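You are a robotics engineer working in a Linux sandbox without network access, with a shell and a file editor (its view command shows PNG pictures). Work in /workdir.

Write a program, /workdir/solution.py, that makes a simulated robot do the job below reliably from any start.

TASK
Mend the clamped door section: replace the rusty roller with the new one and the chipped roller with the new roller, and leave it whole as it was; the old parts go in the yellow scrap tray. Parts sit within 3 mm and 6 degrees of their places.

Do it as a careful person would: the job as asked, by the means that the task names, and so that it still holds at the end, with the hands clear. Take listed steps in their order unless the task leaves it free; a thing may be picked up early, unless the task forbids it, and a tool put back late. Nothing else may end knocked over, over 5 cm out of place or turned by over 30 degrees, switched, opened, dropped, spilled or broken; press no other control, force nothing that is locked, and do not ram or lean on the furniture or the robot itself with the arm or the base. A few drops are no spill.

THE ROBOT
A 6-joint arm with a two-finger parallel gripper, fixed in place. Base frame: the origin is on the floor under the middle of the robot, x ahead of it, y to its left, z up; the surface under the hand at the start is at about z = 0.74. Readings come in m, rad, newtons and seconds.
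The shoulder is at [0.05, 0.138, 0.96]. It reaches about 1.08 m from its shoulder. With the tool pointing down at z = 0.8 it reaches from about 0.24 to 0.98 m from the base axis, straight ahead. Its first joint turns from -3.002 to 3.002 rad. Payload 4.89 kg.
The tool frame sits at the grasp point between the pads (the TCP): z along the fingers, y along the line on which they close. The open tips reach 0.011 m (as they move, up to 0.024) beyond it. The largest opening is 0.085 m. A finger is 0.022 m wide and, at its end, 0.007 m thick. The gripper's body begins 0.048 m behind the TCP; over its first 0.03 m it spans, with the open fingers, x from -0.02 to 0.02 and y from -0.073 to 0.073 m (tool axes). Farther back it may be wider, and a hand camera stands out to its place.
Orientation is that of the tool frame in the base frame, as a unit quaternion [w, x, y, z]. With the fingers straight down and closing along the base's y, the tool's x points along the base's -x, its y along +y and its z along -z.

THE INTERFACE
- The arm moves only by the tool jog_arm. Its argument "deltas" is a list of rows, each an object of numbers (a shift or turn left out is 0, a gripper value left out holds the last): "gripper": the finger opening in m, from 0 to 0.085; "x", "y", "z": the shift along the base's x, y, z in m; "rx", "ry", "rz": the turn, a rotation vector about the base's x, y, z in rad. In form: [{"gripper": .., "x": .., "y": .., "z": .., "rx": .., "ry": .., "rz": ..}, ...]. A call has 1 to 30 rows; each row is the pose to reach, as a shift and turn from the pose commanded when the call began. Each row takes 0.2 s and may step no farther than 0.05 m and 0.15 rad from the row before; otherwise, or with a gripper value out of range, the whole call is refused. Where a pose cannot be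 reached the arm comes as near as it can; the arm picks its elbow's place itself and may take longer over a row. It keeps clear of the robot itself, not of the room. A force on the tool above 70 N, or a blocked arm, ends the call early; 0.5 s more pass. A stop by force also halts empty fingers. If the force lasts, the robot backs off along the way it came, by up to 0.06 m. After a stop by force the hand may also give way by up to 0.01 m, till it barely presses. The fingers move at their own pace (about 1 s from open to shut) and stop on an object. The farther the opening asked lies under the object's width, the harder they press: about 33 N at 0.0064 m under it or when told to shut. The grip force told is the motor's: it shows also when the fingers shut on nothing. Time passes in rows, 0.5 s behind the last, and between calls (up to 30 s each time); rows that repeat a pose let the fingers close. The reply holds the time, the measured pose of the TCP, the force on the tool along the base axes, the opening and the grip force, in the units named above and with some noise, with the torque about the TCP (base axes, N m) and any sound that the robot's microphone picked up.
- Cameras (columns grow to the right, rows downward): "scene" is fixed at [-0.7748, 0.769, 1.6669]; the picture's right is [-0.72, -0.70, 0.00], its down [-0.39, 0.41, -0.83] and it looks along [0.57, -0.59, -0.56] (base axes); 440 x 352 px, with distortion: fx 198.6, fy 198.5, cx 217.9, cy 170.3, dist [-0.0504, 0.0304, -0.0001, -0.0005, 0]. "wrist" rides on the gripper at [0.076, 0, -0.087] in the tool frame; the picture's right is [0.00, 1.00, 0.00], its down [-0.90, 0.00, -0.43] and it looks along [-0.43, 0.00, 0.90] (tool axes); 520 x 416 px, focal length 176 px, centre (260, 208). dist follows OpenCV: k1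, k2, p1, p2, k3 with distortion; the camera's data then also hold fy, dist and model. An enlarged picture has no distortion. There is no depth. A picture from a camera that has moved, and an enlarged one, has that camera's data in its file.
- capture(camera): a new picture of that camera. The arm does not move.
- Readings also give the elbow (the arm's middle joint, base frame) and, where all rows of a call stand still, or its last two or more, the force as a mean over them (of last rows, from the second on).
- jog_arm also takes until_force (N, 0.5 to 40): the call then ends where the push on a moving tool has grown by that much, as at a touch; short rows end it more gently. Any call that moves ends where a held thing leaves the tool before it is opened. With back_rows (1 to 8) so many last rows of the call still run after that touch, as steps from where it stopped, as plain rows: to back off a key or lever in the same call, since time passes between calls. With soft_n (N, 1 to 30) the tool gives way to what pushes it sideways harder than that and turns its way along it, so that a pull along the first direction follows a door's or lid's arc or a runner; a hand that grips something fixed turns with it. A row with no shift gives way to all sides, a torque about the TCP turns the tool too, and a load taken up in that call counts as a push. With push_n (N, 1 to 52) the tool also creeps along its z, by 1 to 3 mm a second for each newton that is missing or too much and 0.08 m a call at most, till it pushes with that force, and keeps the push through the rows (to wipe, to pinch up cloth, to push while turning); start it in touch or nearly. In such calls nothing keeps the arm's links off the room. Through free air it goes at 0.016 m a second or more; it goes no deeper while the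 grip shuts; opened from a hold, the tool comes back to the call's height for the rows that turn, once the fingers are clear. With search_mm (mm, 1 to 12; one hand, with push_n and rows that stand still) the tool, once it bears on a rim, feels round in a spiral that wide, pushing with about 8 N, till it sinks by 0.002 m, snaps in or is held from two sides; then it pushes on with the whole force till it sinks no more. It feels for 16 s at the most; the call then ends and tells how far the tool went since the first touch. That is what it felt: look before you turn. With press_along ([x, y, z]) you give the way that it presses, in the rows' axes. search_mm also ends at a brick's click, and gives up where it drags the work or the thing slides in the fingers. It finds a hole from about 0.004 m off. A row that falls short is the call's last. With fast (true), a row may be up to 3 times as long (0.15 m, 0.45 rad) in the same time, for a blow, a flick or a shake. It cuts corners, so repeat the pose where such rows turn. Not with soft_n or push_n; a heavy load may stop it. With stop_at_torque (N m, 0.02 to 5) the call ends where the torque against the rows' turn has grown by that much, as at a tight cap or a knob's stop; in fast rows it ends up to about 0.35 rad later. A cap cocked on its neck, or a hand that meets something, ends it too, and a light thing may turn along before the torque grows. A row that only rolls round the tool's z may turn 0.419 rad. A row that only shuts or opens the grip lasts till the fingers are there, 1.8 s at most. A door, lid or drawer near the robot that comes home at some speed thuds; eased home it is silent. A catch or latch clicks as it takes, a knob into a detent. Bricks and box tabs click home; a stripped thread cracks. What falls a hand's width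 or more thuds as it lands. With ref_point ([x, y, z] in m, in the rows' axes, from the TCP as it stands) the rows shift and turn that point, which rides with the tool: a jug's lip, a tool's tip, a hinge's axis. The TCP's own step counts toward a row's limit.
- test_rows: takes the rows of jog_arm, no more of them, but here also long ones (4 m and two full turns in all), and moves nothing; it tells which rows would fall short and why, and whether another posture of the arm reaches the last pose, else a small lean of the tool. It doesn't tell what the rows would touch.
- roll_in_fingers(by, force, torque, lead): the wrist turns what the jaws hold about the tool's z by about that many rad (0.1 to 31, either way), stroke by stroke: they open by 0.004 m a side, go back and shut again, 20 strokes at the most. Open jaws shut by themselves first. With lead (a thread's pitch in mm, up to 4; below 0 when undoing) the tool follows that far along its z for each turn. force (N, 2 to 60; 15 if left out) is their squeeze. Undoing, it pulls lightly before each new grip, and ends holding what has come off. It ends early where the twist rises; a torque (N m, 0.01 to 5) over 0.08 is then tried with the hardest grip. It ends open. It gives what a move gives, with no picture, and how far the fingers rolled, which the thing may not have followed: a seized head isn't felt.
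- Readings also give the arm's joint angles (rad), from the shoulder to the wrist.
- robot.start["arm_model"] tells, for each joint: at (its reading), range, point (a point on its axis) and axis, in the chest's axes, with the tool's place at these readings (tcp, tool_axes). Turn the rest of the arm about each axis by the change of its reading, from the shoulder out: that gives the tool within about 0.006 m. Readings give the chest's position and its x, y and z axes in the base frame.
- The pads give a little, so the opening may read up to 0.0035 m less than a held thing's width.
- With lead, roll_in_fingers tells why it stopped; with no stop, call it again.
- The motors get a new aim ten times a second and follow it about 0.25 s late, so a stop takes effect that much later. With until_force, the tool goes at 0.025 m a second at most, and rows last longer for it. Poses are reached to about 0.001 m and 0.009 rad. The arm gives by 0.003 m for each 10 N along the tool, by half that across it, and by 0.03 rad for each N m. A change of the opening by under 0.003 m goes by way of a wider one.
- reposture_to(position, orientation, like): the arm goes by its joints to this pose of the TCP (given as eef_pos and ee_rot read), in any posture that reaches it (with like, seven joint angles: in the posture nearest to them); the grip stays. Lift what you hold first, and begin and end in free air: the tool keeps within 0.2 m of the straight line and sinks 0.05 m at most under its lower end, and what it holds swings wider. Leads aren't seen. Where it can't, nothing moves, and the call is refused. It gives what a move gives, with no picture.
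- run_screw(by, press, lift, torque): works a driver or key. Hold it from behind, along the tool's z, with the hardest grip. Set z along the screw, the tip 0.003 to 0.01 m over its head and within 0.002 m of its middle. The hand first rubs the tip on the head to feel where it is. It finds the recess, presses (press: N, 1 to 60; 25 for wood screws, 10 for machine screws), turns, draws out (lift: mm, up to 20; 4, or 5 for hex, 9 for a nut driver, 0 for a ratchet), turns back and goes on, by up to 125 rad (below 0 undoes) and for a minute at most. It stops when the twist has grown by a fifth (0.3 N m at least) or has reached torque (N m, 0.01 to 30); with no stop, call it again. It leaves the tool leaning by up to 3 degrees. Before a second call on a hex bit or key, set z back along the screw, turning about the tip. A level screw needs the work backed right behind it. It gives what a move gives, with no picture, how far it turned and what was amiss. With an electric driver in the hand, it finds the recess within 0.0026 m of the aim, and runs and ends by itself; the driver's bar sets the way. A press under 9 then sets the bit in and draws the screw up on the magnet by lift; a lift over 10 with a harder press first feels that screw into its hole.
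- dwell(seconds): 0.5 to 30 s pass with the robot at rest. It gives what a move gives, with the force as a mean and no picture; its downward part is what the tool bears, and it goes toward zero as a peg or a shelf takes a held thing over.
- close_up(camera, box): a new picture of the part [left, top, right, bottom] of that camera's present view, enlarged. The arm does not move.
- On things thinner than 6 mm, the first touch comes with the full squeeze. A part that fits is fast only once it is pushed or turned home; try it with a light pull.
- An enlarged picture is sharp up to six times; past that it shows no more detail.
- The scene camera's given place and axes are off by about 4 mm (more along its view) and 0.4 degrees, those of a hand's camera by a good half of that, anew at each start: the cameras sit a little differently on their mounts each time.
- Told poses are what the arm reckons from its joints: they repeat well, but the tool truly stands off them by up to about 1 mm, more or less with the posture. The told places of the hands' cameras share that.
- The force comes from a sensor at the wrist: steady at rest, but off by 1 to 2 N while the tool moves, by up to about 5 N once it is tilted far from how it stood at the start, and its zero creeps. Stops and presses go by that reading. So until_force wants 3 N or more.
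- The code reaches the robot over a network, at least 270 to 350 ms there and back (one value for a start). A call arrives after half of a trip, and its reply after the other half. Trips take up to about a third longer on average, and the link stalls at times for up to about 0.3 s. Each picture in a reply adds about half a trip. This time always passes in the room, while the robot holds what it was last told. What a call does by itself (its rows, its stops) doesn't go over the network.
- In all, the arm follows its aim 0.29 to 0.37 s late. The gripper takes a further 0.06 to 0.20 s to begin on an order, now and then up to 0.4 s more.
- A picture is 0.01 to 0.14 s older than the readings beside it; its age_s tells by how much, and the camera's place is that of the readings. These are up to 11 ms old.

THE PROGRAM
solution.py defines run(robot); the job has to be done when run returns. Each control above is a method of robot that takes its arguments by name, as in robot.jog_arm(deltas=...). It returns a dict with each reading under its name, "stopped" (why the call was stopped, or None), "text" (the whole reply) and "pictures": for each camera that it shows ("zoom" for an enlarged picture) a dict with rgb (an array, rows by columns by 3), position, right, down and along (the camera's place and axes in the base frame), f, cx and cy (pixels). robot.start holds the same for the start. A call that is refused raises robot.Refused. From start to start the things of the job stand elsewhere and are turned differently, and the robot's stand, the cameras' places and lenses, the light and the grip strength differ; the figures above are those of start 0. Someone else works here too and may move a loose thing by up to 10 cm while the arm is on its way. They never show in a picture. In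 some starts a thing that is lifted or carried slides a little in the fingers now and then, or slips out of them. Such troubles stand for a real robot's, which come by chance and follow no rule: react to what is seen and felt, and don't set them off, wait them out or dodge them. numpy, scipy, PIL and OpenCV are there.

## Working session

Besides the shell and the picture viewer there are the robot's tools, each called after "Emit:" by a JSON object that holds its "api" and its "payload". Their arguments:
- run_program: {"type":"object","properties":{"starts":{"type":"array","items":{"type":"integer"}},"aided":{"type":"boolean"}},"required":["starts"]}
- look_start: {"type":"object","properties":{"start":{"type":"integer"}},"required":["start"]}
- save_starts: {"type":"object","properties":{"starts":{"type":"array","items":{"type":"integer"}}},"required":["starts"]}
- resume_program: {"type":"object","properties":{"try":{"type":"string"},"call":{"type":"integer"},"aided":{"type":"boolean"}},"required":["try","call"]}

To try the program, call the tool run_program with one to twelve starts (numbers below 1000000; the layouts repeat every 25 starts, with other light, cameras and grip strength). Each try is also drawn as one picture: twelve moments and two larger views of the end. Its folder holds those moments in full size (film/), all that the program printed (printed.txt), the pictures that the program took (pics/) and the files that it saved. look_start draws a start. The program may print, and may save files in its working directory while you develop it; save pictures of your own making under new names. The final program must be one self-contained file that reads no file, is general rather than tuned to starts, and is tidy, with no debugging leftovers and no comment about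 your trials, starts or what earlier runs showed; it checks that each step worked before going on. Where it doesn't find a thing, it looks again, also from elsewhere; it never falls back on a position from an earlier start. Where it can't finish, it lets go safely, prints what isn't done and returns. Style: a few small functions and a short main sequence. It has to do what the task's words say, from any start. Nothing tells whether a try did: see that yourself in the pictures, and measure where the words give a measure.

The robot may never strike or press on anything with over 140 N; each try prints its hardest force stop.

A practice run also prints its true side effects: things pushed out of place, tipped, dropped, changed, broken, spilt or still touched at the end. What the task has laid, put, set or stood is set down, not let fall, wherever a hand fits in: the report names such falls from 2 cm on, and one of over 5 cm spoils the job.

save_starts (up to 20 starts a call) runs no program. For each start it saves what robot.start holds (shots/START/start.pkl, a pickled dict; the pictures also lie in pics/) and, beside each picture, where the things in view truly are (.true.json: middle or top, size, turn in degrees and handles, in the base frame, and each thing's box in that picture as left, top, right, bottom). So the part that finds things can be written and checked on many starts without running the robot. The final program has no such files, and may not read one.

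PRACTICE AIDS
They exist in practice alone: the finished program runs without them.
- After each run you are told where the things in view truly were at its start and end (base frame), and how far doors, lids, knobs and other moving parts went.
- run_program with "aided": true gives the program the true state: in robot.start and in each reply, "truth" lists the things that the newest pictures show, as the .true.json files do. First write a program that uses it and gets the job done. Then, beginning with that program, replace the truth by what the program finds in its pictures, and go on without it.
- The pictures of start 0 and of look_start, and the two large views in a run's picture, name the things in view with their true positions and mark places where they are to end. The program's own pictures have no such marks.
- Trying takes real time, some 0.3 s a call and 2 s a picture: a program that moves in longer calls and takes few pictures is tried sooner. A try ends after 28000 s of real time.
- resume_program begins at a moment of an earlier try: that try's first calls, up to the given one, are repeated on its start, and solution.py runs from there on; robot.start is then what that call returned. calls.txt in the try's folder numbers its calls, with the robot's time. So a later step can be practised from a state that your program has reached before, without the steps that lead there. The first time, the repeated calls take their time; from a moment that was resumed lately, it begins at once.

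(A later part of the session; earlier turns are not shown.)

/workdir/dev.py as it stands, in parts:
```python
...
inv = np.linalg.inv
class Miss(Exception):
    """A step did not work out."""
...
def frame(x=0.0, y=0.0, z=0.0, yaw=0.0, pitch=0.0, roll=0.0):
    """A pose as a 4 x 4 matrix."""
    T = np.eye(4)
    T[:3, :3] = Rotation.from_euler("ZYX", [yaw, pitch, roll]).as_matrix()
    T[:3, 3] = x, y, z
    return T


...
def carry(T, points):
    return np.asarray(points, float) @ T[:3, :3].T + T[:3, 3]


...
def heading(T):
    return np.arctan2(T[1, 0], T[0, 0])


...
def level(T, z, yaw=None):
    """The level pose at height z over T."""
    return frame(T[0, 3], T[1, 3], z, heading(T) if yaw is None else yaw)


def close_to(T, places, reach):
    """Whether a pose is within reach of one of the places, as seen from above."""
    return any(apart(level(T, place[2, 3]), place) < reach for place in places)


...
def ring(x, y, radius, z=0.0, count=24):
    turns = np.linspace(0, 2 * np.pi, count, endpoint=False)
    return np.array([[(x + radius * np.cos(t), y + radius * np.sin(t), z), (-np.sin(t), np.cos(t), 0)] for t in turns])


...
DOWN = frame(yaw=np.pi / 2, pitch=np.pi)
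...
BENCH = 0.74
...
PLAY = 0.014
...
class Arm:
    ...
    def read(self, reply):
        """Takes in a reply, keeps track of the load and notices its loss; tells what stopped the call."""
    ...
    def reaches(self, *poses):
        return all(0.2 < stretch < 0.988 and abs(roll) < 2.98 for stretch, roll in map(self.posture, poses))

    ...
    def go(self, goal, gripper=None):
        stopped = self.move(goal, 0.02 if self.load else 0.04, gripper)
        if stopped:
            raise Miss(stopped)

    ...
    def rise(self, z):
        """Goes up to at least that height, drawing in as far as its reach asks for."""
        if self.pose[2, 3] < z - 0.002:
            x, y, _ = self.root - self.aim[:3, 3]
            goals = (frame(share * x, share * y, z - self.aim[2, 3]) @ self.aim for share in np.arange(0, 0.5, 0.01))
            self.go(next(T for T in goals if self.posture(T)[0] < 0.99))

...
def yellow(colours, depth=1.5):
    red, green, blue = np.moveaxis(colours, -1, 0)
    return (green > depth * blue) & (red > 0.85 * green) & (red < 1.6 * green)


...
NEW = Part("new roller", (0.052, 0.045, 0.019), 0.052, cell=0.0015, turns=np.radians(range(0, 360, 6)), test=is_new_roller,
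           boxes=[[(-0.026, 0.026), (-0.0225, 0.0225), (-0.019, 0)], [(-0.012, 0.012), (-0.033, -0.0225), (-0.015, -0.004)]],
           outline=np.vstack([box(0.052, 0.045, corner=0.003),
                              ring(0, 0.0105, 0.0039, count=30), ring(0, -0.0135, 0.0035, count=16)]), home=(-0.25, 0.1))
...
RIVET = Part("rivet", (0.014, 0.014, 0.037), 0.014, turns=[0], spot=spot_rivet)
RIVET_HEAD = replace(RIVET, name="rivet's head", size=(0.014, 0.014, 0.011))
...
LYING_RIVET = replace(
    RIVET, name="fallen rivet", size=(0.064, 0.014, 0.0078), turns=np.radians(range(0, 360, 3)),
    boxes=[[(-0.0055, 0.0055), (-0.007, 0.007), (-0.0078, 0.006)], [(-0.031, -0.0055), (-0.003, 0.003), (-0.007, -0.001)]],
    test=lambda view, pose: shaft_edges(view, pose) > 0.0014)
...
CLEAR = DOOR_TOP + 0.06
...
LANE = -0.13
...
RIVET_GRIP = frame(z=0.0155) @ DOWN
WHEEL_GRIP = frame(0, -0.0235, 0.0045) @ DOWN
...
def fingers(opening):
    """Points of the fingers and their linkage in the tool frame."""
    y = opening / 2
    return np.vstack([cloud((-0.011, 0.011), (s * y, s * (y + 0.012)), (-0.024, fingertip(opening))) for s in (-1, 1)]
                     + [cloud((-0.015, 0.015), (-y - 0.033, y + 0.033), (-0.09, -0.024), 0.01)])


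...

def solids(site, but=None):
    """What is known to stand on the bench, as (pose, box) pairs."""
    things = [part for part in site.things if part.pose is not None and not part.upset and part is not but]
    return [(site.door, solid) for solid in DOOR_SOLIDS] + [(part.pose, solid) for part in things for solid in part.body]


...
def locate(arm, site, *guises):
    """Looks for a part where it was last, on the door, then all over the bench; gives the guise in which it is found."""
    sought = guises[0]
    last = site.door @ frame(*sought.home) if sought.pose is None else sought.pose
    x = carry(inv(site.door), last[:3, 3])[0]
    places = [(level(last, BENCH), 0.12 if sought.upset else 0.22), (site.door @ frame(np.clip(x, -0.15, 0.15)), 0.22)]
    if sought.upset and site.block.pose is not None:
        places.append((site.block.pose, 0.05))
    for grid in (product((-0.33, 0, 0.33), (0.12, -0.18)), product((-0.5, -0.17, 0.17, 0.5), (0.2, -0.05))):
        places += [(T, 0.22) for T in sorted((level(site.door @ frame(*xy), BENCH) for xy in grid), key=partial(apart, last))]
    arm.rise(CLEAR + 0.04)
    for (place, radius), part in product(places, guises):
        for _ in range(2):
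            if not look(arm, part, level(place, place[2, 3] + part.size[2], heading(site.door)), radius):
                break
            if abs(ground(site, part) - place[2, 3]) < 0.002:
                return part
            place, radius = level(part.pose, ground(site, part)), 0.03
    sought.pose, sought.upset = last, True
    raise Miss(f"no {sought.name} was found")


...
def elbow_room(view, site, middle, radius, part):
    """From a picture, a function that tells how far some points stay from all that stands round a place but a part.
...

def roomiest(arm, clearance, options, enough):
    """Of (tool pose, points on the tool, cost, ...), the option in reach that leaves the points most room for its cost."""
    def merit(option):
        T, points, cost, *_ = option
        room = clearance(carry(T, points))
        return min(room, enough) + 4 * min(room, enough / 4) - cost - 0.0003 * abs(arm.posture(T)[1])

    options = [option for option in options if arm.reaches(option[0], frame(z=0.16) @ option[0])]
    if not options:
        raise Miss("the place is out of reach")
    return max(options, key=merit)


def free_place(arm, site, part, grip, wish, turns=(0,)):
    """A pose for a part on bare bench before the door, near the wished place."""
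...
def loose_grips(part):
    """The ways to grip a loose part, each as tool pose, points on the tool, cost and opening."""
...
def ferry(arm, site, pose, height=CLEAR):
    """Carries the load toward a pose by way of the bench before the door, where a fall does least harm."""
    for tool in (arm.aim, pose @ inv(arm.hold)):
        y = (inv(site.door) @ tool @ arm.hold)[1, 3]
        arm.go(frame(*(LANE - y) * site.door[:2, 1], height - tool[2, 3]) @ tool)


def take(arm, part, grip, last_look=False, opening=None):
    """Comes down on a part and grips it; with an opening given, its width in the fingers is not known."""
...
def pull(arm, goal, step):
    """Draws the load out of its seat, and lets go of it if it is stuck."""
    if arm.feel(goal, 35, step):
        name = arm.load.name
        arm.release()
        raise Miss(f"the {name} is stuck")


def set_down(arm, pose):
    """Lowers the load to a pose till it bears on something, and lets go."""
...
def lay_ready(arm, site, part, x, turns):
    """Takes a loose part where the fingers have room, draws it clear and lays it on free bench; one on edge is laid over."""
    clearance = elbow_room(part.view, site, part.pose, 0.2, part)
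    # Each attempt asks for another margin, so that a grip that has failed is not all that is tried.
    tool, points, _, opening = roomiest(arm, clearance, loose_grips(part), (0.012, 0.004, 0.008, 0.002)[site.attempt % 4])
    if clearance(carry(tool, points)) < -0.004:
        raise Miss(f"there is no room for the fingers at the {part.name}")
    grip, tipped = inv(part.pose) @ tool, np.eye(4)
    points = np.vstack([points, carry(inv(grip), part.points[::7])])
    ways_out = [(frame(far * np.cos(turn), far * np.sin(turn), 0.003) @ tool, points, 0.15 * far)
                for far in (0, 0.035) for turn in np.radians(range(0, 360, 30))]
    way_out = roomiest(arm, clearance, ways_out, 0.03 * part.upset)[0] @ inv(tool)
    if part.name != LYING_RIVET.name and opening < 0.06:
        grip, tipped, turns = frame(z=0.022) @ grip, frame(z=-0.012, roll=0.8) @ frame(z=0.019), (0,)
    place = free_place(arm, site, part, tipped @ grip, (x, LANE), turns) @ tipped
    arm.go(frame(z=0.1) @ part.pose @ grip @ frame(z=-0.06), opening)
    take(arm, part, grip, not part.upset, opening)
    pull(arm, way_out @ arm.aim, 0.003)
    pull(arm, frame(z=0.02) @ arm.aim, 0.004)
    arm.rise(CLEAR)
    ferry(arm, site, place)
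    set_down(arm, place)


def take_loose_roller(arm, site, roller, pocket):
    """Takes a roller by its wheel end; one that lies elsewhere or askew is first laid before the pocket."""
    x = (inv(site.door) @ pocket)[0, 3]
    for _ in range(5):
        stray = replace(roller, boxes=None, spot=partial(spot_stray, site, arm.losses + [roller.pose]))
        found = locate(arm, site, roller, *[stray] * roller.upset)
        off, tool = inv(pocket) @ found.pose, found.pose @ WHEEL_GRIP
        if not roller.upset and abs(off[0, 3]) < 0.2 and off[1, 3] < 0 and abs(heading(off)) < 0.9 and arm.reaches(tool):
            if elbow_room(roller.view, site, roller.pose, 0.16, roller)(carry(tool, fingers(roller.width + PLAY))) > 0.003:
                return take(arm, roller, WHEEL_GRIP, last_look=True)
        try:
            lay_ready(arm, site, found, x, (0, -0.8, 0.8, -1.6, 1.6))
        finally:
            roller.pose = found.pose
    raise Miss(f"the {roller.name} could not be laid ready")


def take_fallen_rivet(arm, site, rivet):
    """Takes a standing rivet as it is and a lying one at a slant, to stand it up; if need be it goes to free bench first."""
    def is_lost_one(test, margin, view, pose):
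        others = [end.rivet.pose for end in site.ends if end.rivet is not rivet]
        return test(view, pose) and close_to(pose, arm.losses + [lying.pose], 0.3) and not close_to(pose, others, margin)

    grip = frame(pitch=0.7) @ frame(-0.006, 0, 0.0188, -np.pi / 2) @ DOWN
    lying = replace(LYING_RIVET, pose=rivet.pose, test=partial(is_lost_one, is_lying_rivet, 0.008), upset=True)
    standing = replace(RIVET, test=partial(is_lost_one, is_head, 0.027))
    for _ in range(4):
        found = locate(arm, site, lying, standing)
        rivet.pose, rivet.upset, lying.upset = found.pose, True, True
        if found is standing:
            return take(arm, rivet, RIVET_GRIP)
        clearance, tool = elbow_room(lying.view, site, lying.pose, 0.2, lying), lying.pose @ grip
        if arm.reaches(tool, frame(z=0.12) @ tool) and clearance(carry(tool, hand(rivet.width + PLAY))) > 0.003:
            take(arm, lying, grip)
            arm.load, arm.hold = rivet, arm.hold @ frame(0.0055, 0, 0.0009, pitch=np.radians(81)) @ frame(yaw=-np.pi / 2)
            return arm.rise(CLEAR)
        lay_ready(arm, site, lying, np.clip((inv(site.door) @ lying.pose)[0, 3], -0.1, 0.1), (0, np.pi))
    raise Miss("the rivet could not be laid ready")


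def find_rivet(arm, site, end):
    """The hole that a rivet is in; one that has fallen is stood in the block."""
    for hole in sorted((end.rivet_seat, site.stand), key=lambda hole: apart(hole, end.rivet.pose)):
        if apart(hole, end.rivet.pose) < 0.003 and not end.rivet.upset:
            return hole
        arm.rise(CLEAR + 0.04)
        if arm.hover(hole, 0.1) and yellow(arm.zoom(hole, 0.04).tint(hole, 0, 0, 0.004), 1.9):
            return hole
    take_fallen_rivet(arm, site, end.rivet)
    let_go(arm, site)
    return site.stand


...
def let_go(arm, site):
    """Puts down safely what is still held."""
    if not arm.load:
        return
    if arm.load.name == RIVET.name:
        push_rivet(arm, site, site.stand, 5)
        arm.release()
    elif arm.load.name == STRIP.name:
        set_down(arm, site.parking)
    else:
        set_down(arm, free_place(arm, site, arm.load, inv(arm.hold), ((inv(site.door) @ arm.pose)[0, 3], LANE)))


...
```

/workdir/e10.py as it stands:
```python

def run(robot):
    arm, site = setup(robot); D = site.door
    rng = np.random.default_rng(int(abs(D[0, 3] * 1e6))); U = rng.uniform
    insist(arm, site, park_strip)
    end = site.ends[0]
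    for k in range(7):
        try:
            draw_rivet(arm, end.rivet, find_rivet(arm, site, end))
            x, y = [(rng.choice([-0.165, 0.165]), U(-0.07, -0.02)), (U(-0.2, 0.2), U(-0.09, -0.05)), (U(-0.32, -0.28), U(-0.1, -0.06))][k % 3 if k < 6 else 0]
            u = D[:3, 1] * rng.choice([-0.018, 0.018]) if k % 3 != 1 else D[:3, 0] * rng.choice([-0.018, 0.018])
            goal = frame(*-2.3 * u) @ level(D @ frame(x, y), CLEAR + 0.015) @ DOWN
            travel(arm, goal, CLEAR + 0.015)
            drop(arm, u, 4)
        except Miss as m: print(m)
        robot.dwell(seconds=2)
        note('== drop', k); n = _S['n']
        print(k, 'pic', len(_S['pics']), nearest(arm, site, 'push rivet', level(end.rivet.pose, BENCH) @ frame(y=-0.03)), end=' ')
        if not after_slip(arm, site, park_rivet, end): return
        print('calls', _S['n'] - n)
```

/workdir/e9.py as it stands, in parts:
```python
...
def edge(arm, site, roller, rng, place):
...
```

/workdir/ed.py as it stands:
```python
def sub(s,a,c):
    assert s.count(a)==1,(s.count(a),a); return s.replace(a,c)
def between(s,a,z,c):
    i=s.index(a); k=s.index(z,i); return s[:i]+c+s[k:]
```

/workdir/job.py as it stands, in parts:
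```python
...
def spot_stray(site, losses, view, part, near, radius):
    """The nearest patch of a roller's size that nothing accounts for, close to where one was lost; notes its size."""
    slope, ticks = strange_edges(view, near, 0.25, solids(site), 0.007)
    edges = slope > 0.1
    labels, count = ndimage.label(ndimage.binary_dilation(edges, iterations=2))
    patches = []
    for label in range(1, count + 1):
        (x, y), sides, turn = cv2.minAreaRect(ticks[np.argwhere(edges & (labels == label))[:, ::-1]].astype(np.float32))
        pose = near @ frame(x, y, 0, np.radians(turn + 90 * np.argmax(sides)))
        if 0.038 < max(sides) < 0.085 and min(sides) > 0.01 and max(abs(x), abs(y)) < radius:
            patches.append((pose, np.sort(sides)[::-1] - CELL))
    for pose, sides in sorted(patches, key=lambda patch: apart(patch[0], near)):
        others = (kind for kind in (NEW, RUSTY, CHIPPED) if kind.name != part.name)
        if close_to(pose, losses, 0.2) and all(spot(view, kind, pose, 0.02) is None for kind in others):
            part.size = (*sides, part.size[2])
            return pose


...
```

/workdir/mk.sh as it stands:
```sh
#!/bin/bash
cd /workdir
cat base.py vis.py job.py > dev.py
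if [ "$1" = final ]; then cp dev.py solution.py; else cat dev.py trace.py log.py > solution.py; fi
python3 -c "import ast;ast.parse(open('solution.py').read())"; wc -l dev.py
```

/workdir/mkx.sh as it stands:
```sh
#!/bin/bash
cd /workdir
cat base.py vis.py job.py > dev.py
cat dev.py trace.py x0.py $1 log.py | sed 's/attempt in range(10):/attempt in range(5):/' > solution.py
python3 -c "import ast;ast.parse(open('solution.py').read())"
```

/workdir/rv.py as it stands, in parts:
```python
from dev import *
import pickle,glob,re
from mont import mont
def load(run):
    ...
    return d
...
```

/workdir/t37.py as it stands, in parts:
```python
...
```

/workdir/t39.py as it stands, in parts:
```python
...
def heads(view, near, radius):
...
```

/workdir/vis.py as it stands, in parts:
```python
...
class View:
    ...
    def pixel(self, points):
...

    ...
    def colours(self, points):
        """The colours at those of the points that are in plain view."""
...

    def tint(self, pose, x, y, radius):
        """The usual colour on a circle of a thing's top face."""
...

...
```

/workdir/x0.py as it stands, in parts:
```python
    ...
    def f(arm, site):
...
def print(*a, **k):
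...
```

View /workdir/v/m.png

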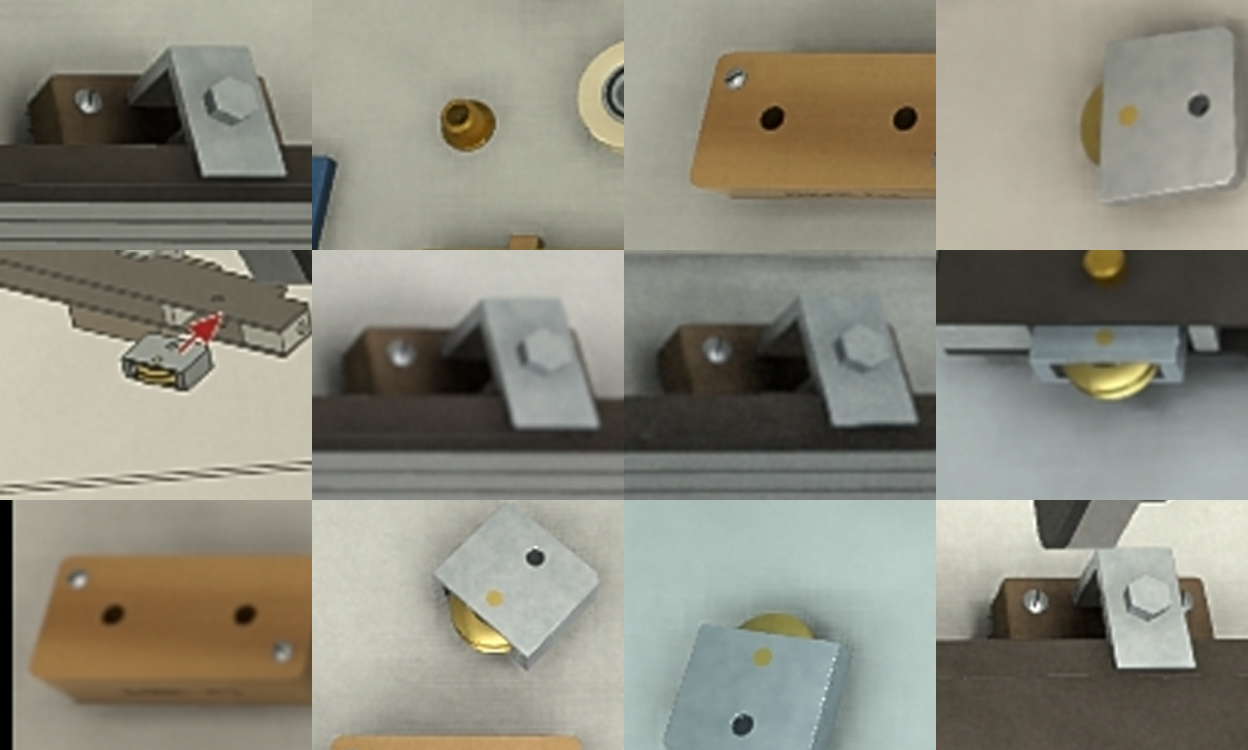

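```bash
cd /workdir && cat > t45.py <<'E'
from t31 import *
from multiprocessing import Pool
def feats(view, near, radius):
    plan, ticks = view.plan(near, radius + 0.015, 0.001)
    brass = ndimage.binary_closing(yellow(plan, 1.8), iterations=2).astype(np.uint8)
    _, labels, stats, middles = cv2.connectedComponentsWithStats(brass)
    for k,((_, _, *sides, area), middle) in enumerate(zip(stats, middles)):
        if area > 55 and max(sides) < 20:
            T=near @ frame(*ticks[0] + 0.001 * middle); c=np.nanmedian(plan[labels==k],0); t=view.tint(T,0,0,0.0045)
            around=yellow(view.colours(carry(T,ring(0,0,0.012)[:,0])))
            yield T,[area,min(sides),max(sides),c[1]/c[2],c[0]/np.median(view.rgb),c[0]/c[1],around.sum(),t[1]/t[2],t[0]/np.median(view.rgb)]
def one(f):
    run=f.split('/')[1]; out=[]
    try: d=load(run)
    except Exception: return []
    for k,(p,v) in enumerate(zip(d['pics'],d['views'])):
        if not 1.1<v.camera[2,3]<1.16 or p.get('load') or v.f<300 or not p.get('truth'): continue
        for T,F in feats(v,level(p['T'],BENCH+0.011,heading(d['D'])),0.22):
            px=v.pixel(T[:3,3]); dist=lambda t:np.linalg.norm(v.pixel(np.array(t.get('centre',t.get('top'))))-px)
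            R=[t for t in p['truth'] if t['name']=='push rivet' and dist(t)<22]
            name=min(p['truth'],key=dist)['name']
            if R: name='RIVET %d'%(round(R[0]['tilt']/90)*90)+(' far' if np.hypot(*(T-p['T'])[:2,3])>0.06 else '')
            out.append((name,F,run,k))
    return out
if __name__=='__main__':
    R=sum(Pool(4).map(one,[f for f in sorted(glob.glob('runs/*/pics.pkl')) if int(f[5:8])>=20]),[]); pickle.dump(R,open('/tmp/heads.pkl','wb'))
    np.set_printoptions(precision=2,suppress=True,linewidth=150)
    print('area lo hi g/b bright r/g around tint_g/b tint_bright')
    for name in sorted({r[0] for r in R}):
        F=np.array([r[1] for r in R if r[0]==name]); print(name,len(F)); print('   ',np.nanpercentile(F,1,axis=0)); print('   ',np.nanpercentile(F,99,axis=0))
E
python3 t45.py
```

```text
area lo hi g/b bright r/g around tint_g/b tint_bright
RIVET 0 124
    [143.23  13.    14.     2.42   0.88   1.2    0.     2.28   0.95]
    [261.77  18.    19.     2.89   1.35   1.33   0.     2.71   1.41]
RIVET 0 far 391
    [57.    5.   13.    1.86  0.34  1.06  0.    1.45  0.38]
    [280.1   19.    19.     3.89   1.57   1.44  24.     3.09   1.74]
RIVET 180 25
    [63.   10.   12.    2.08  0.81  1.21  0.    1.81  0.82]
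    [73.76 13.   13.76  2.33  1.02  1.27  0.    2.01  0.92]
RIVET 180 far 40
    [62.56 11.   12.    2.03  0.67  1.22  0.    1.66  0.66]
    [126.    16.    16.61   2.46   1.16   1.29   0.     2.38   1.12]
RIVET 90 135
    [73.68 10.   11.    1.91  0.7   1.12  0.    1.78  0.63]
    [214.66  16.    16.66   2.9    1.11   1.35   0.     3.14   1.1 ]
RIVET 90 far 71
    [75.1   8.   12.    1.99  0.6   1.15  0.    1.71  0.59]
    [149.7   14.3   15.3    2.91   1.1    1.36   5.     3.18   1.13]
chipped roller 3
    [77.04  9.04 11.12  1.74  0.07  1.26  1.06  1.38  0.12]
    [107.42  13.94  17.98   1.97   0.17   1.33   4.     1.54   0.21]
end block 42
    [56.    8.    9.    1.67  0.19  1.32 12.41  1.53  0.73]
    [155.62  17.    19.     3.58   0.86   1.85  24.     1.74   0.9 ]
flanged bush 65
    [224.56  17.    17.64   2.34   0.55   1.28   0.     2.28   0.63]
    [287.    19.    19.     3.29   0.71   1.47   0.36   3.13   0.78]
grooved wheel 4
    [249.09  17.    19.     2.74   0.54   1.3    0.     2.47   0.62]
    [254.97  17.97  19.     2.87   0.58   1.32   0.     2.71   0.67]
leaflet 10
    [56.    9.   14.    1.81  0.56  1.13  0.    1.42  0.66]
    [74.19 10.   16.    2.09  0.64  1.19  0.    1.54  0.75]
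new roller 36
    [58.05  6.   11.35  1.73  0.04  1.16  0.    1.26  0.07]
    [165.3   17.    19.     3.02   0.88   1.72  24.     1.74   0.92]
new roller wheel 246
    [56.    5.   12.    1.83  0.32  1.03  0.    1.29  0.37]
    [151.75  18.    19.     2.13   1.39   1.23   6.     1.9    1.35]
push rivet 62
    [56.    7.    9.61  1.65  0.05  1.19  0.    1.29  0.09]
    [144.26  15.78  19.     3.05   0.88   1.66  24.     1.74   0.9 ]
rusty roller 61
    [58.    7.6  12.6   1.66  0.03  1.13  0.    1.16  0.06]
    [177.6   15.    19.     2.21   0.09   1.49   5.     1.49   0.16]
rusty roller wheel 2
    [57.61 10.07 11.07  1.81  0.33  1.39 24.    1.56  0.81]
    [117.39  16.93  17.93   3.23   0.83   1.68  24.     1.73   0.87]
spacer ring 11
    [56.1   7.4  13.1   1.79  0.82  1.08  2.6   1.74  0.81]
    [121.7   16.7   18.8    1.99   1.     1.13  22.9    1.85   1.02]
yellow scrap tray 6
    [58.05  8.   12.    1.77  0.06  1.12  2.    1.36  0.09]
    [81.75 10.   17.9   2.03  0.09  1.42  6.9   1.51  0.19]
```

```bash
cd /workdir && python3 - <<'E'
import pickle,numpy as np,collections
R=pickle.load(open('/tmp/heads.pkl','rb')); np.set_printoptions(precision=2,suppress=True,linewidth=150)
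N=np.array([r[0] for r in R]); F=np.array([r[1] for r in R]); area,lo,hi,gb,br,rg,ar,tgb,tbr=F.T
for name,ok in dict(a=(area>60)&(area<215)&(lo>=9)&(hi<=17)&(br>0.55)&(gb>1.88),
  b=(area>60)&(area<220)&(lo>=10)&(hi<=17)&(br>0.55)&(gb>1.88),
  c=(area>60)&(area<220)&(lo>=10)&(hi<=17)&(br>0.55)&(gb>1.88)&(tgb>1.7),
  d=(area>60)&(area<220)&(lo>=10)&(hi<=17)&(br>0.55)&(tgb>1.76)).items():
    print(name,{str(n):'%d/%d'%(ok[N==n].sum(),(N==n).sum()) for n in sorted(set(N)) if ok[N==n].any()})
for r in R:
    f=r[1]
    if r[0]=='RIVET 90' and (f[0]<90 or f[0]>180): print(r[0],np.array(f),r[2:])
    if not r[0].startswith('RIV') and 60<f[0]<220 and f[1]>=10 and f[2]<=17 and f[4]>0.55 and f[3]>1.88: print(r[0],np.array(f),r[2:])
E
```

```text
a {'RIVET 0': '83/124', 'RIVET 0 far': '128/391', 'RIVET 180': '25/25', 'RIVET 180 far': '40/40', 'RIVET 90': '133/135', 'RIVET 90 far': '69/71', 'leaflet': '2/10', 'new roller wheel': '74/246'}
b {'RIVET 0': '86/124', 'RIVET 0 far': '128/391', 'RIVET 180': '25/25', 'RIVET 180 far': '40/40', 'RIVET 90': '134/135', 'RIVET 90 far': '65/71', 'leaflet': '1/10', 'new roller wheel': '70/246'}
c {'RIVET 0': '86/124', 'RIVET 0 far': '127/391', 'RIVET 180': '25/25', 'RIVET 180 far': '37/40', 'RIVET 90': '134/135', 'RIVET 90 far': '64/71', 'new roller wheel': '23/246'}
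d {'RIVET 0': '86/124', 'RIVET 0 far': '128/391', 'RIVET 180': '25/25', 'RIVET 180 far': '35/40', 'RIVET 90': '134/135', 'RIVET 90 far': '63/71', 'new roller wheel': '12/246', 'spacer ring': '1/11'}
new roller wheel [124.    15.    17.     1.97   1.13   1.22   2.     1.72   0.96] ('020_start138', 17)
new roller wheel [61.   10.   17.    1.94  0.74  1.11  0.    1.43  0.78] ('020_start140', 17)
new roller wheel [68.   13.   15.    1.97  0.93  1.16  2.    1.47  0.96] ('020_start142', 16)
new roller wheel [102.    14.    17.     1.99   0.78   1.16   3.     1.63   0.82] ('020_start143', 16)
new roller wheel [94.   16.   17.    1.99  0.75  1.15  3.    1.59  0.84] ('020_start143', 17)
new roller wheel [103.    14.    17.     1.98   0.79   1.16   3.     1.58   0.83] ('020_start143', 31)
new roller wheel [79.   13.   15.    1.94  0.69  1.08  3.    1.7   0.72] ('020_start160', 16)
new roller wheel [70.   13.   15.    1.99  0.68  1.17  1.    1.35  0.79] ('027_start153', 36)
new roller wheel [80.   15.   16.    2.03  0.77  1.18  1.    1.52  0.85] ('027_start153', 37)
new roller wheel [94.   13.   16.    1.88  0.69  1.13  4.    1.71  0.72] ('027_start185', 16)
new roller wheel [81.   14.   15.    2.05  0.9   1.16  3.    1.47  0.95] ('028_start158', 18)
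new roller wheel [74.   11.   17.    2.09  0.65  1.13  2.    1.36  0.77] ('028_start158', 22)
new roller wheel [119.    16.    17.     1.94   1.02   1.14   1.     1.71   0.86] ('028_start163', 17)
RIVET 90 [221.    16.    16.     2.69   0.89   1.29   0.     2.83   0.94] ('029_start163', 33)
RIVET 90 [205.    15.    16.     2.78   0.85   1.28   0.     2.9    0.94] ('029_start163', 34)
RIVET 90 [215.    16.    16.     2.81   0.87   1.25   0.     2.69   0.94] ('029_start163', 35)
RIVET 90 [205.    15.    17.     2.79   0.86   1.31   0.     2.69   0.9 ] ('029_start163', 36)
new roller wheel [81.   12.   17.    2.04  0.74  1.14  2.    1.61  0.77] ('030_start163', 22)
leaflet [62.   10.   15.    1.93  0.63  1.17  0.    1.48  0.71] ('030_start163', 23)
new roller wheel [89.   12.   17.    2.06  0.76  1.14  2.    1.63  0.78] ('030_start163', 57)
new roller wheel [90.   12.   17.    2.08  0.74  1.13  2.    1.56  0.77] ('030_start163', 91)
new roller wheel [79.   12.   17.    2.07  0.73  1.14  1.    1.54  0.76] ('030_start163', 109)
new roller wheel [66.   10.   14.    1.89  1.13  1.12  3.    1.47  1.07] ('030_start163', 120)
new roller wheel [85.   12.   17.    2.06  0.74  1.14  2.    1.65  0.77] ('030_start163', 145)
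new roller wheel [78.   11.   16.    2.09  0.76  1.13  1.    1.51  0.78] ('030_start163', 162)
new roller wheel [70.   10.   14.    1.9   1.11  1.12  4.    1.57  1.09] ('030_start163', 226)
new roller wheel [86.   11.   17.    2.1   0.75  1.14  2.    1.57  0.77] ('030_start163', 233)
new roller wheel [67.   12.   15.    1.88  1.13  1.12  3.    1.6   1.13] ('030_start163', 261)
new roller wheel [82.   12.   17.    2.08  0.74  1.14  2.    1.56  0.77] ('030_start163', 284)
new roller wheel [63.   10.   17.    2.02  0.76  1.17  1.    1.3   0.82] ('030_start164', 81)
new roller wheel [115.    16.    17.     1.91   1.     1.14   2.     1.71   0.87] ('032_start163', 17)
new roller wheel [78.   15.   16.    1.9   0.88  1.15  3.    1.49  0.91] ('032_start167', 16)
new roller wheel [94.   14.   16.    1.9   0.81  1.12  4.    1.57  0.72] ('032_start168', 2)
new roller wheel [85.   12.   16.    1.94  0.78  1.13  3.    1.53  0.81] ('032_start168', 16)
new roller wheel [83.   15.   16.    1.97  0.75  1.12  2.    1.51  0.81] ('032_start168', 17)
new roller wheel [85.   12.   16.    1.95  0.75  1.14  3.    1.53  0.82] ('032_start168', 31)
new roller wheel [81.   12.   16.    1.93  0.83  1.13  3.    1.58  0.78] ('032_start168', 32)
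new roller wheel [104.    13.    14.     1.93   0.7    1.17   0.     1.7    0.67] ('033_start169', 13)
new roller wheel [82.   10.   12.    1.9   0.78  1.15  0.    1.78  0.79] ('034_start172', 46)
new roller wheel [68.   13.   14.    1.92  0.93  1.1   5.    1.44  0.96] ('037_start175', 41)
new roller wheel [88.   15.   16.    2.02  0.78  1.1   7.    1.3   0.79] ('037_start175', 58)
new roller wheel [142.    12.    17.     1.91   1.04   1.14   6.     2.02   1.05] ('037_start176', 104)
new roller wheel [61.   10.   16.    1.97  0.74  1.15  1.    1.4   0.82] ('040_start105', 14)
new roller wheel [69.   10.   17.    1.99  0.72  1.14  2.    1.4   0.8 ] ('040_start105', 15)
new roller wheel [64.   13.   14.    2.03  0.96  1.18  1.    1.44  1.03] ('040_start105', 29)
new roller wheel [64.   11.   17.    1.91  0.69  1.1   4.    1.41  0.92] ('042_start112', 92)
new roller wheel [94.   15.   17.    2.1   0.64  1.14  5.    1.88  0.81] ('042_start118', 45)
new roller wheel [73.   10.   12.    1.96  0.75  1.1   5.    1.66  0.94] ('042_start118', 50)
new roller wheel [89.   13.   14.    2.15  0.65  1.13  5.    1.85  0.8 ] ('042_start118', 54)
new roller wheel [87.   13.   14.    2.11  0.65  1.15  4.    1.86  0.78] ('042_start118', 55)
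new roller wheel [83.   13.   15.    2.09  0.65  1.16  4.    1.91  0.8 ] ('042_start118', 57)
new roller wheel [71.   11.   13.    1.89  0.65  1.13  5.    1.58  0.91] ('042_start118', 59)
new roller wheel [118.    13.    14.     2.02   0.74   1.14   5.     1.87   0.78] ('042_start118', 90)
new roller wheel [106.    13.    17.     1.92   0.63   1.13   5.     1.79   0.81] ('042_start118', 92)
new roller wheel [72.   13.   13.    2.15  0.73  1.15  4.    1.73  0.93] ('042_start118', 94)
new roller wheel [85.   13.   14.    2.08  0.67  1.14  5.    1.79  0.81] ('042_start118', 132)
RIVET 90 [214.    16.    17.     2.51   0.75   1.17   0.     2.67   0.79] ('042_start124', 32)
RIVET 90 [184.    15.    15.     2.54   0.73   1.16   0.     2.63   0.76] ('042_start124', 33)
RIVET 90 [73.   11.   12.    2.13  0.92  1.14  0.    2.08  0.97] ('043_start112', 24)
RIVET 90 [86.   12.   12.    2.11  0.9   1.16  0.    2.1   0.98] ('043_start112', 29)
new roller wheel [61.   13.   17.    1.88  0.7   1.09  4.    1.44  0.93] ('043_start112', 35)
RIVET 90 [87.   11.   13.    2.14  0.94  1.18  0.    2.12  0.98] ('043_start112', 60)
RIVET 90 [75.   11.   11.    2.06  0.93  1.15  0.    2.07  1.  ] ('043_start112', 63)
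RIVET 90 [83.   11.   12.    2.22  0.9   1.17  0.    2.17  0.96] ('043_start112', 68)
RIVET 90 [69.   11.   12.    2.07  0.9   1.17  0.    2.04  0.96] ('043_start112', 101)
RIVET 90 [83.   11.   12.    2.17  0.93  1.16  0.    2.14  0.97] ('043_start112', 106)
new roller wheel [93.   16.   16.    1.99  0.66  1.15  3.    1.62  0.71] ('043_start118', 25)
new roller wheel [87.   15.   17.    2.    0.66  1.14  3.    1.55  0.69] ('043_start118', 26)
new roller wheel [105.    16.    17.     1.98   0.72   1.14   4.     1.77   0.77] ('043_start118', 39)
new roller wheel [91.   17.   17.    1.98  0.66  1.14  3.    1.67  0.7 ] ('043_start118', 65)
new roller wheel [92.   16.   17.    1.96  0.67  1.15  3.    1.56  0.7 ] ('043_start118', 66)
new roller wheel [102.    17.    17.     1.99   0.74   1.14   4.     1.73   0.8 ] ('043_start118', 79)
new roller wheel [93.   17.   17.    1.99  0.65  1.13  3.    1.58  0.7 ] ('043_start118', 106)
new roller wheel [89.   16.   16.    1.95  0.66  1.14  3.    1.57  0.69] ('043_start118', 107)
new roller wheel [113.    15.    17.     1.97   0.71   1.15   3.     1.76   0.73] ('043_start118', 111)
new roller wheel [107.    17.    17.     1.99   0.72   1.14   3.     1.78   0.77] ('043_start118', 119)
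new roller wheel [113.    17.    17.     2.     0.68   1.13   4.     1.72   0.69] ('043_start118', 126)
new roller wheel [93.   16.   16.    2.    0.66  1.15  3.    1.61  0.71] ('043_start118', 145)
new roller wheel [84.   15.   15.    1.97  0.67  1.14  3.    1.55  0.71] ('043_start118', 146)
new roller wheel [103.    16.    17.     2.02   0.72   1.14   2.     1.75   0.78] ('043_start118', 160)
new roller wheel [92.   12.   14.    1.92  0.65  1.15  0.    1.65  0.63] ('043_start119', 27)
new roller wheel [102.    12.    14.     1.99   0.65   1.14   0.     1.71   0.67] ('043_start119', 54)
new roller wheel [98.   11.   15.    1.95  0.74  1.14  0.    1.59  0.75] ('043_start119', 69)
new roller wheel [87.   11.   15.    1.96  0.78  1.16  0.    1.56  0.75] ('043_start119', 70)
```

```bash
cd /workdir && python3 - <<'E'
from ed import *
s=open('job.py').read()
s=between(s,"def spot_rivet(","def is_new_roller",'''def brass_heads(view, near, radius):
    """The bright patches of a rivet head's size that are a far deeper yellow than all round them."""
    plan, ticks = view.plan(near, radius + 0.015, 0.001)
    for depth in (1.4, 1.6, 1.8):
        mask = ndimage.binary_closing(yellow(plan, depth), iterations=2).astype(np.uint8)
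        _, labels, stats, middles = cv2.connectedComponentsWithStats(mask)
        for label, (_, _, *sides, area) in enumerate(stats):
            if 60 < area < 215 and 9 < min(sides) and max(sides) < 19:
                colour = np.nanmedian(plan[labels == label], 0)
                if yellow(colour, depth + 0.35) and colour[0] > 0.5 * np.median(view.rgb):
                    yield near @ frame(*ticks[0] + 0.001 * middles[label])


def spot_rivet(view, part, near, radius):
    """The nearest rivet head, turned the way that its shaft shows best."""
    poses = (max((head @ frame(yaw=turn) for turn in part.turns), key=partial(shaft_edges, view))
             for head in sorted(brass_heads(view, near, radius), key=partial(apart, near)))
    return next((pose for pose in poses if part.test(view, pose)), None)


''')
open('job.py','w').write(s)
E
./mk.sh; python3 t37.py | sed 's/np.float32//g' | grep -v " t0 "; sed -i 's/ or k%2//' t44.py; python3 t44.py
```

```text
1132 dev.py
79 94 [ 2  0 10 82]
043_start118 75 d0.00 [-0.223 -0.058  0.758] t180 {'rivet': ((8.3), (-1e-04)), "rivet's head": ((3.1), (-1e-04))}
043_start118 166 d0.05 [-0.223 -0.058  0.758] t180 {'rivet': ((8.6), (-1e-04)), "rivet's head": ((2.9), (-0.0002))}
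043_start118 79 d0.11 [-0.223 -0.058  0.758] t180 {'rivet': ((4.0), (1e-04)), "rivet's head": ((0.9), (-1e-04))}
22 1649
Counter({'new roller wheel': 14, 'axle cap': 6, 'leaflet': 2})
('030_start163', 23, 'leaflet', array([-0.029,  0.35 ]))
('030_start163', 109, 'new roller wheel', array([-0.382,  0.111]))
('032_start163', 66, 'leaflet', array([-0.029,  0.348]))
('034_start171', 2, 'new roller wheel', array([-0.358,  0.09 ]))
('035_start173', 2, 'axle cap', array([-0.496,  0.073]))
('036_start176', 3, 'new roller wheel', array([-0.23,  0.09]))
('036_start177', 60, 'axle cap', array([-0.498,  0.077]))
('041_start110', 42, 'new roller wheel', array([ 0.114, -0.085]))
('041_start110', 43, 'new roller wheel', array([ 0.114, -0.085]))
('042_start118', 94, 'new roller wheel', array([-0.17 ,  0.073]))
('042_start118', 150, 'new roller wheel', array([-0.165,  0.074]))
('042_start124', 33, 'axle cap', array([-0.497,  0.075]))
```

```bash
cd /workdir && python3 - <<'E'
from ed import *
s=open('job.py').read()
s=between(s,"def take_fallen_rivet(","def find_rivet(",'''def take_standing_rivet(arm, site, rivet):
    """Takes a rivet that stands on its tip, or lays over one that stands on its head; tells whether it is held."""
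    take(arm, rivet, RIVET_GRIP, opening=rivet.width + PLAY)
    if arm.width < 0.01:
        place = free_place(arm, site, rivet, RIVET_GRIP, (along_door(site, rivet.pose), LANE))
        set_down(arm, place @ frame(z=-0.034, roll=0.8) @ frame(z=0.04))
    return arm.load


def take_fallen_rivet(arm, site, rivet):
    """Gets a fallen rivet upright into the fingers; a lying one is taken at a slant, if need be after a move to free bench."""
    def lost(guise, reach):
        def test(view, pose):
            others = [end.rivet.pose for end in site.ends if end.rivet is not rivet]
            return guise.test(view, pose) and close_to(pose, places, reach) and not close_to(pose, others, 0.02)

        places = arm.losses + [rivet.pose]
        return replace(guise, pose=rivet.pose, test=test, upset=True)

    grip = frame(pitch=0.7) @ frame(-0.006, 0, 0.0188, -np.pi / 2) @ DOWN
    # A head that shows no shaft is taken for a standing rivet's, and at every other attempt for a half hidden one's.
    for shaftless in (RIVET if site.attempt % 2 else RIVET_HEAD, RIVET, RIVET, RIVET):
        found = locate(arm, site, lost(LYING_RIVET, 0.3), lost(shaftless, 0.15))
        rivet.pose, rivet.upset, tool = found.pose, True, found.pose @ grip
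        if found.name == RIVET.name:
            if take_standing_rivet(arm, site, rivet):
                return
        elif found.name == LYING_RIVET.name and has_room(arm, site, found, tool, hand):
            take(arm, found, grip)
            arm.load, arm.hold = rivet, arm.hold @ frame(0.0055, 0, 0.0009, pitch=np.radians(81)) @ frame(yaw=-np.pi / 2)
            return arm.rise(CLEAR)
        else:
            lay_ready(arm, site, found, np.clip(along_door(site, found.pose), -0.1, 0.1), (0, np.pi))
            rivet.pose = found.pose
    raise Miss("the rivet could not be laid ready")


''')
s=sub(s,'''        off, tool = inv(pocket) @ found.pose, found.pose @ WHEEL_GRIP
        if not roller.upset and abs(off[0, 3]) < 0.2 and off[1, 3] < 0 and abs(heading(off)) < 0.9 and arm.reaches(tool):
            if elbow_room(roller.view, site, roller.pose, 0.16, roller)(carry(tool, fingers(roller.width + PLAY))) > 0.003:
                return take(arm, roller, WHEEL_GRIP, last_look=True)
        try:
            lay_ready(arm, site, found, x, (0, -0.8, 0.8, -1.6, 1.6))
''','''        off = inv(pocket) @ found.pose
        ready = not roller.upset and abs(off[0, 3]) < 0.2 and off[1, 3] < 0 and abs(heading(off)) < 0.9
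        if ready and has_room(arm, site, roller, roller.pose @ WHEEL_GRIP, fingers):
            return take(arm, roller, WHEEL_GRIP, last_look=True)
        try:
            lay_ready(arm, site, found, along_door(site, pocket), (0, -0.8, 0.8, -1.6, 1.6))
''')
s=sub(s,"    x = (inv(site.door) @ pocket)[0, 3]\n","")
s=sub(s,"((inv(site.door) @ arm.pose)[0, 3], LANE)","(along_door(site, arm.pose), LANE)")
s=sub(s,"    x = carry(inv(site.door), last[:3, 3])[0]\n","    x = along_door(site, last)\n")
s=sub(s,"def solids(site, but=None):",'''def along_door(site, pose):
    return (inv(site.door) @ pose)[0, 3]


def solids(site, but=None):''')
s=sub(s,"def roomiest(",'''def has_room(arm, site, part, tool, shape):
    """Whether a tool pose at a part just seen is in reach and leaves the open fingers or the whole hand clear."""
    clearance = elbow_room(part.view, site, part.pose, 0.18, part)
    return arm.reaches(tool, frame(z=0.12) @ tool) and clearance(carry(tool, shape(part.width + PLAY))) > 0.003


def roomiest(''')
s=sub(s,"    if part.name != LYING_RIVET.name and opening < 0.06:","    if part.width == NEW.width and opening < 0.06:")
open('job.py','w').write(s)
E
./mk.sh; awk 'length>125{print FILENAME": "FNR": "length}' dev.py; grep -n "def lay_ready" -A24 job.py
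```

```text
1155 dev.py
dev.py: 576: 126
dev.py: 959: 127
571:def lay_ready(arm, site, part, x, turns):
572-    """Takes a loose part where the fingers have room, draws it clear and lays it on free bench; one on edge is laid over."""
573-    clearance = elbow_room(part.view, site, part.pose, 0.2, part)
574-    # Each attempt asks for another margin, so that a grip that has failed is not all that is tried.
575-    tool, points, _, opening = roomiest(arm, clearance, loose_grips(part), (0.012, 0.004, 0.008, 0.002)[site.attempt % 4])
576-    if clearance(carry(tool, points)) < -0.004:
577-        raise Miss(f"there is no room for the fingers at the {part.name}")
578-    grip, tipped = inv(part.pose) @ tool, np.eye(4)
579-    points = np.vstack([points, carry(inv(grip), part.points[::7])])
580-    ways_out = [(frame(far * np.cos(turn), far * np.sin(turn), 0.003) @ tool, points, 0.15 * far)
581-                for far in (0, 0.035) for turn in np.radians(range(0, 360, 30))]
582-    way_out = roomiest(arm, clearance, ways_out, 0.03 * part.upset)[0] @ inv(tool)
583-    if part.width == NEW.width and opening < 0.06:
584-        grip, tipped, turns = frame(z=0.022) @ grip, frame(z=-0.012, roll=0.8) @ frame(z=0.019), (0,)
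585-    place = free_place(arm, site, part, tipped @ grip, (x, LANE), turns) @ tipped
586-    arm.go(frame(z=0.1) @ part.pose @ grip @ frame(z=-0.06), opening)
587-    take(arm, part, grip, not part.upset, opening)
588-    pull(arm, way_out @ arm.aim, 0.003)
589-    pull(arm, frame(z=0.02) @ arm.aim, 0.004)
590-    arm.rise(CLEAR)
591-    ferry(arm, site, place)
592-    set_down(arm, place)
593-
594-
595-def take_loose_roller(arm, site, roller, pocket):
```

```bash
cd /workdir && python3 - <<'E'
from ed import *
s=open('job.py').read()
s=sub(s,"    return arm.load\n","    return arm.load is not None\n")
s=sub(s,'''            lay_ready(arm, site, found, np.clip(along_door(site, found.pose), -0.1, 0.1), (0, np.pi))
            rivet.pose = found.pose
''','''            lay_ready(arm, site, rivet, found, np.clip(along_door(site, found.pose), -0.1, 0.1), (0, np.pi))
''')
s=sub(s,'''        try:
            lay_ready(arm, site, found, along_door(site, pocket), (0, -0.8, 0.8, -1.6, 1.6))
        finally:
            roller.pose = found.pose
''','''        lay_ready(arm, site, roller, found, along_door(site, pocket), (0, -0.8, 0.8, -1.6, 1.6))
''')
s=between(s,"def lay_ready(","def take_loose_roller",'''def draw_clear(arm, clearance, part, grip, points):
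    """The move that takes a gripped part away from what stands close by it."""
    tool, points = part.pose @ grip, np.vstack([points, carry(inv(grip), part.points[::7])])
    ways = [(frame(far * np.cos(turn), far * np.sin(turn), 0.003) @ tool, points, 0.15 * far)
            for far in (0, 0.035) for turn in np.radians(range(0, 360, 30))]
    return roomiest(arm, clearance, ways, 0.03 * part.upset)[0] @ inv(tool)


def lay_ready(arm, site, part, guise, x, turns):
    """Takes a loose part, seen in some guise, where the fingers have room, and lays it flat on free bench."""
    clearance = elbow_room(guise.view, site, guise.pose, 0.2, guise)
    # Each attempt asks for another margin, so that a grip that has failed is not all that is tried.
    tool, points, _, opening = roomiest(arm, clearance, loose_grips(guise), (0.012, 0.004, 0.008, 0.002)[site.attempt % 4])
    if clearance(carry(tool, points)) < -0.004:
        raise Miss(f"there is no room for the fingers at the {part.name}")
    grip, tipped = inv(guise.pose) @ tool, np.eye(4)
    way_out = draw_clear(arm, clearance, guise, grip, points)
    # A roller that looks narrow stands on edge.
    if part.width == NEW.width and opening < 0.06:
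        grip, tipped, turns = frame(z=0.022) @ grip, frame(z=-0.012, roll=0.8) @ frame(z=0.019), (0,)
    place = free_place(arm, site, guise, tipped @ grip, (x, LANE), turns) @ tipped
    arm.go(frame(z=0.1) @ guise.pose @ grip @ frame(z=-0.06), opening)
    try:
        take(arm, guise, grip, not guise.upset, opening)
        pull(arm, way_out @ arm.aim, 0.003)
        pull(arm, frame(z=0.02) @ arm.aim, 0.004)
        arm.rise(CLEAR)
        ferry(arm, site, place)
        set_down(arm, place)
    finally:
        part.pose = guise.pose


''')
s=sub(s,"def draw_clear(arm,","def way_out(arm,")
s=sub(s,"way_out = draw_clear(","shift = way_out(")
s=sub(s,"pull(arm, way_out @ arm.aim","pull(arm, shift @ arm.aim")
s=sub(s,"a lying one is taken at a slant, if need be after a move to free bench.","a lying one is taken at a slant, on free bench if need be.")
s=sub(s,'''    places = [(level(last, BENCH), 0.12 if sought.upset else 0.22), (site.door @ frame(np.clip(x, -0.15, 0.15)), 0.22)]
''','''    places = [(level(last, BENCH), 0.12 if sought.upset else 0.22), (site.door @ frame(x), 0.22)]
''')
s=sub(s,"    x = along_door(site, last)\n","    x = np.clip(along_door(site, last), -0.15, 0.15)\n")
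open('job.py','w').write(s)
E
./mkx.sh e10.py; awk 'length>125{print FILENAME": "FNR": "$0}' dev.py
```

```text
dev.py: 576:         places += [(T, 0.22) for T in sorted((level(site.door @ frame(*xy), BENCH) for xy in grid), key=partial(apart, last))]
```

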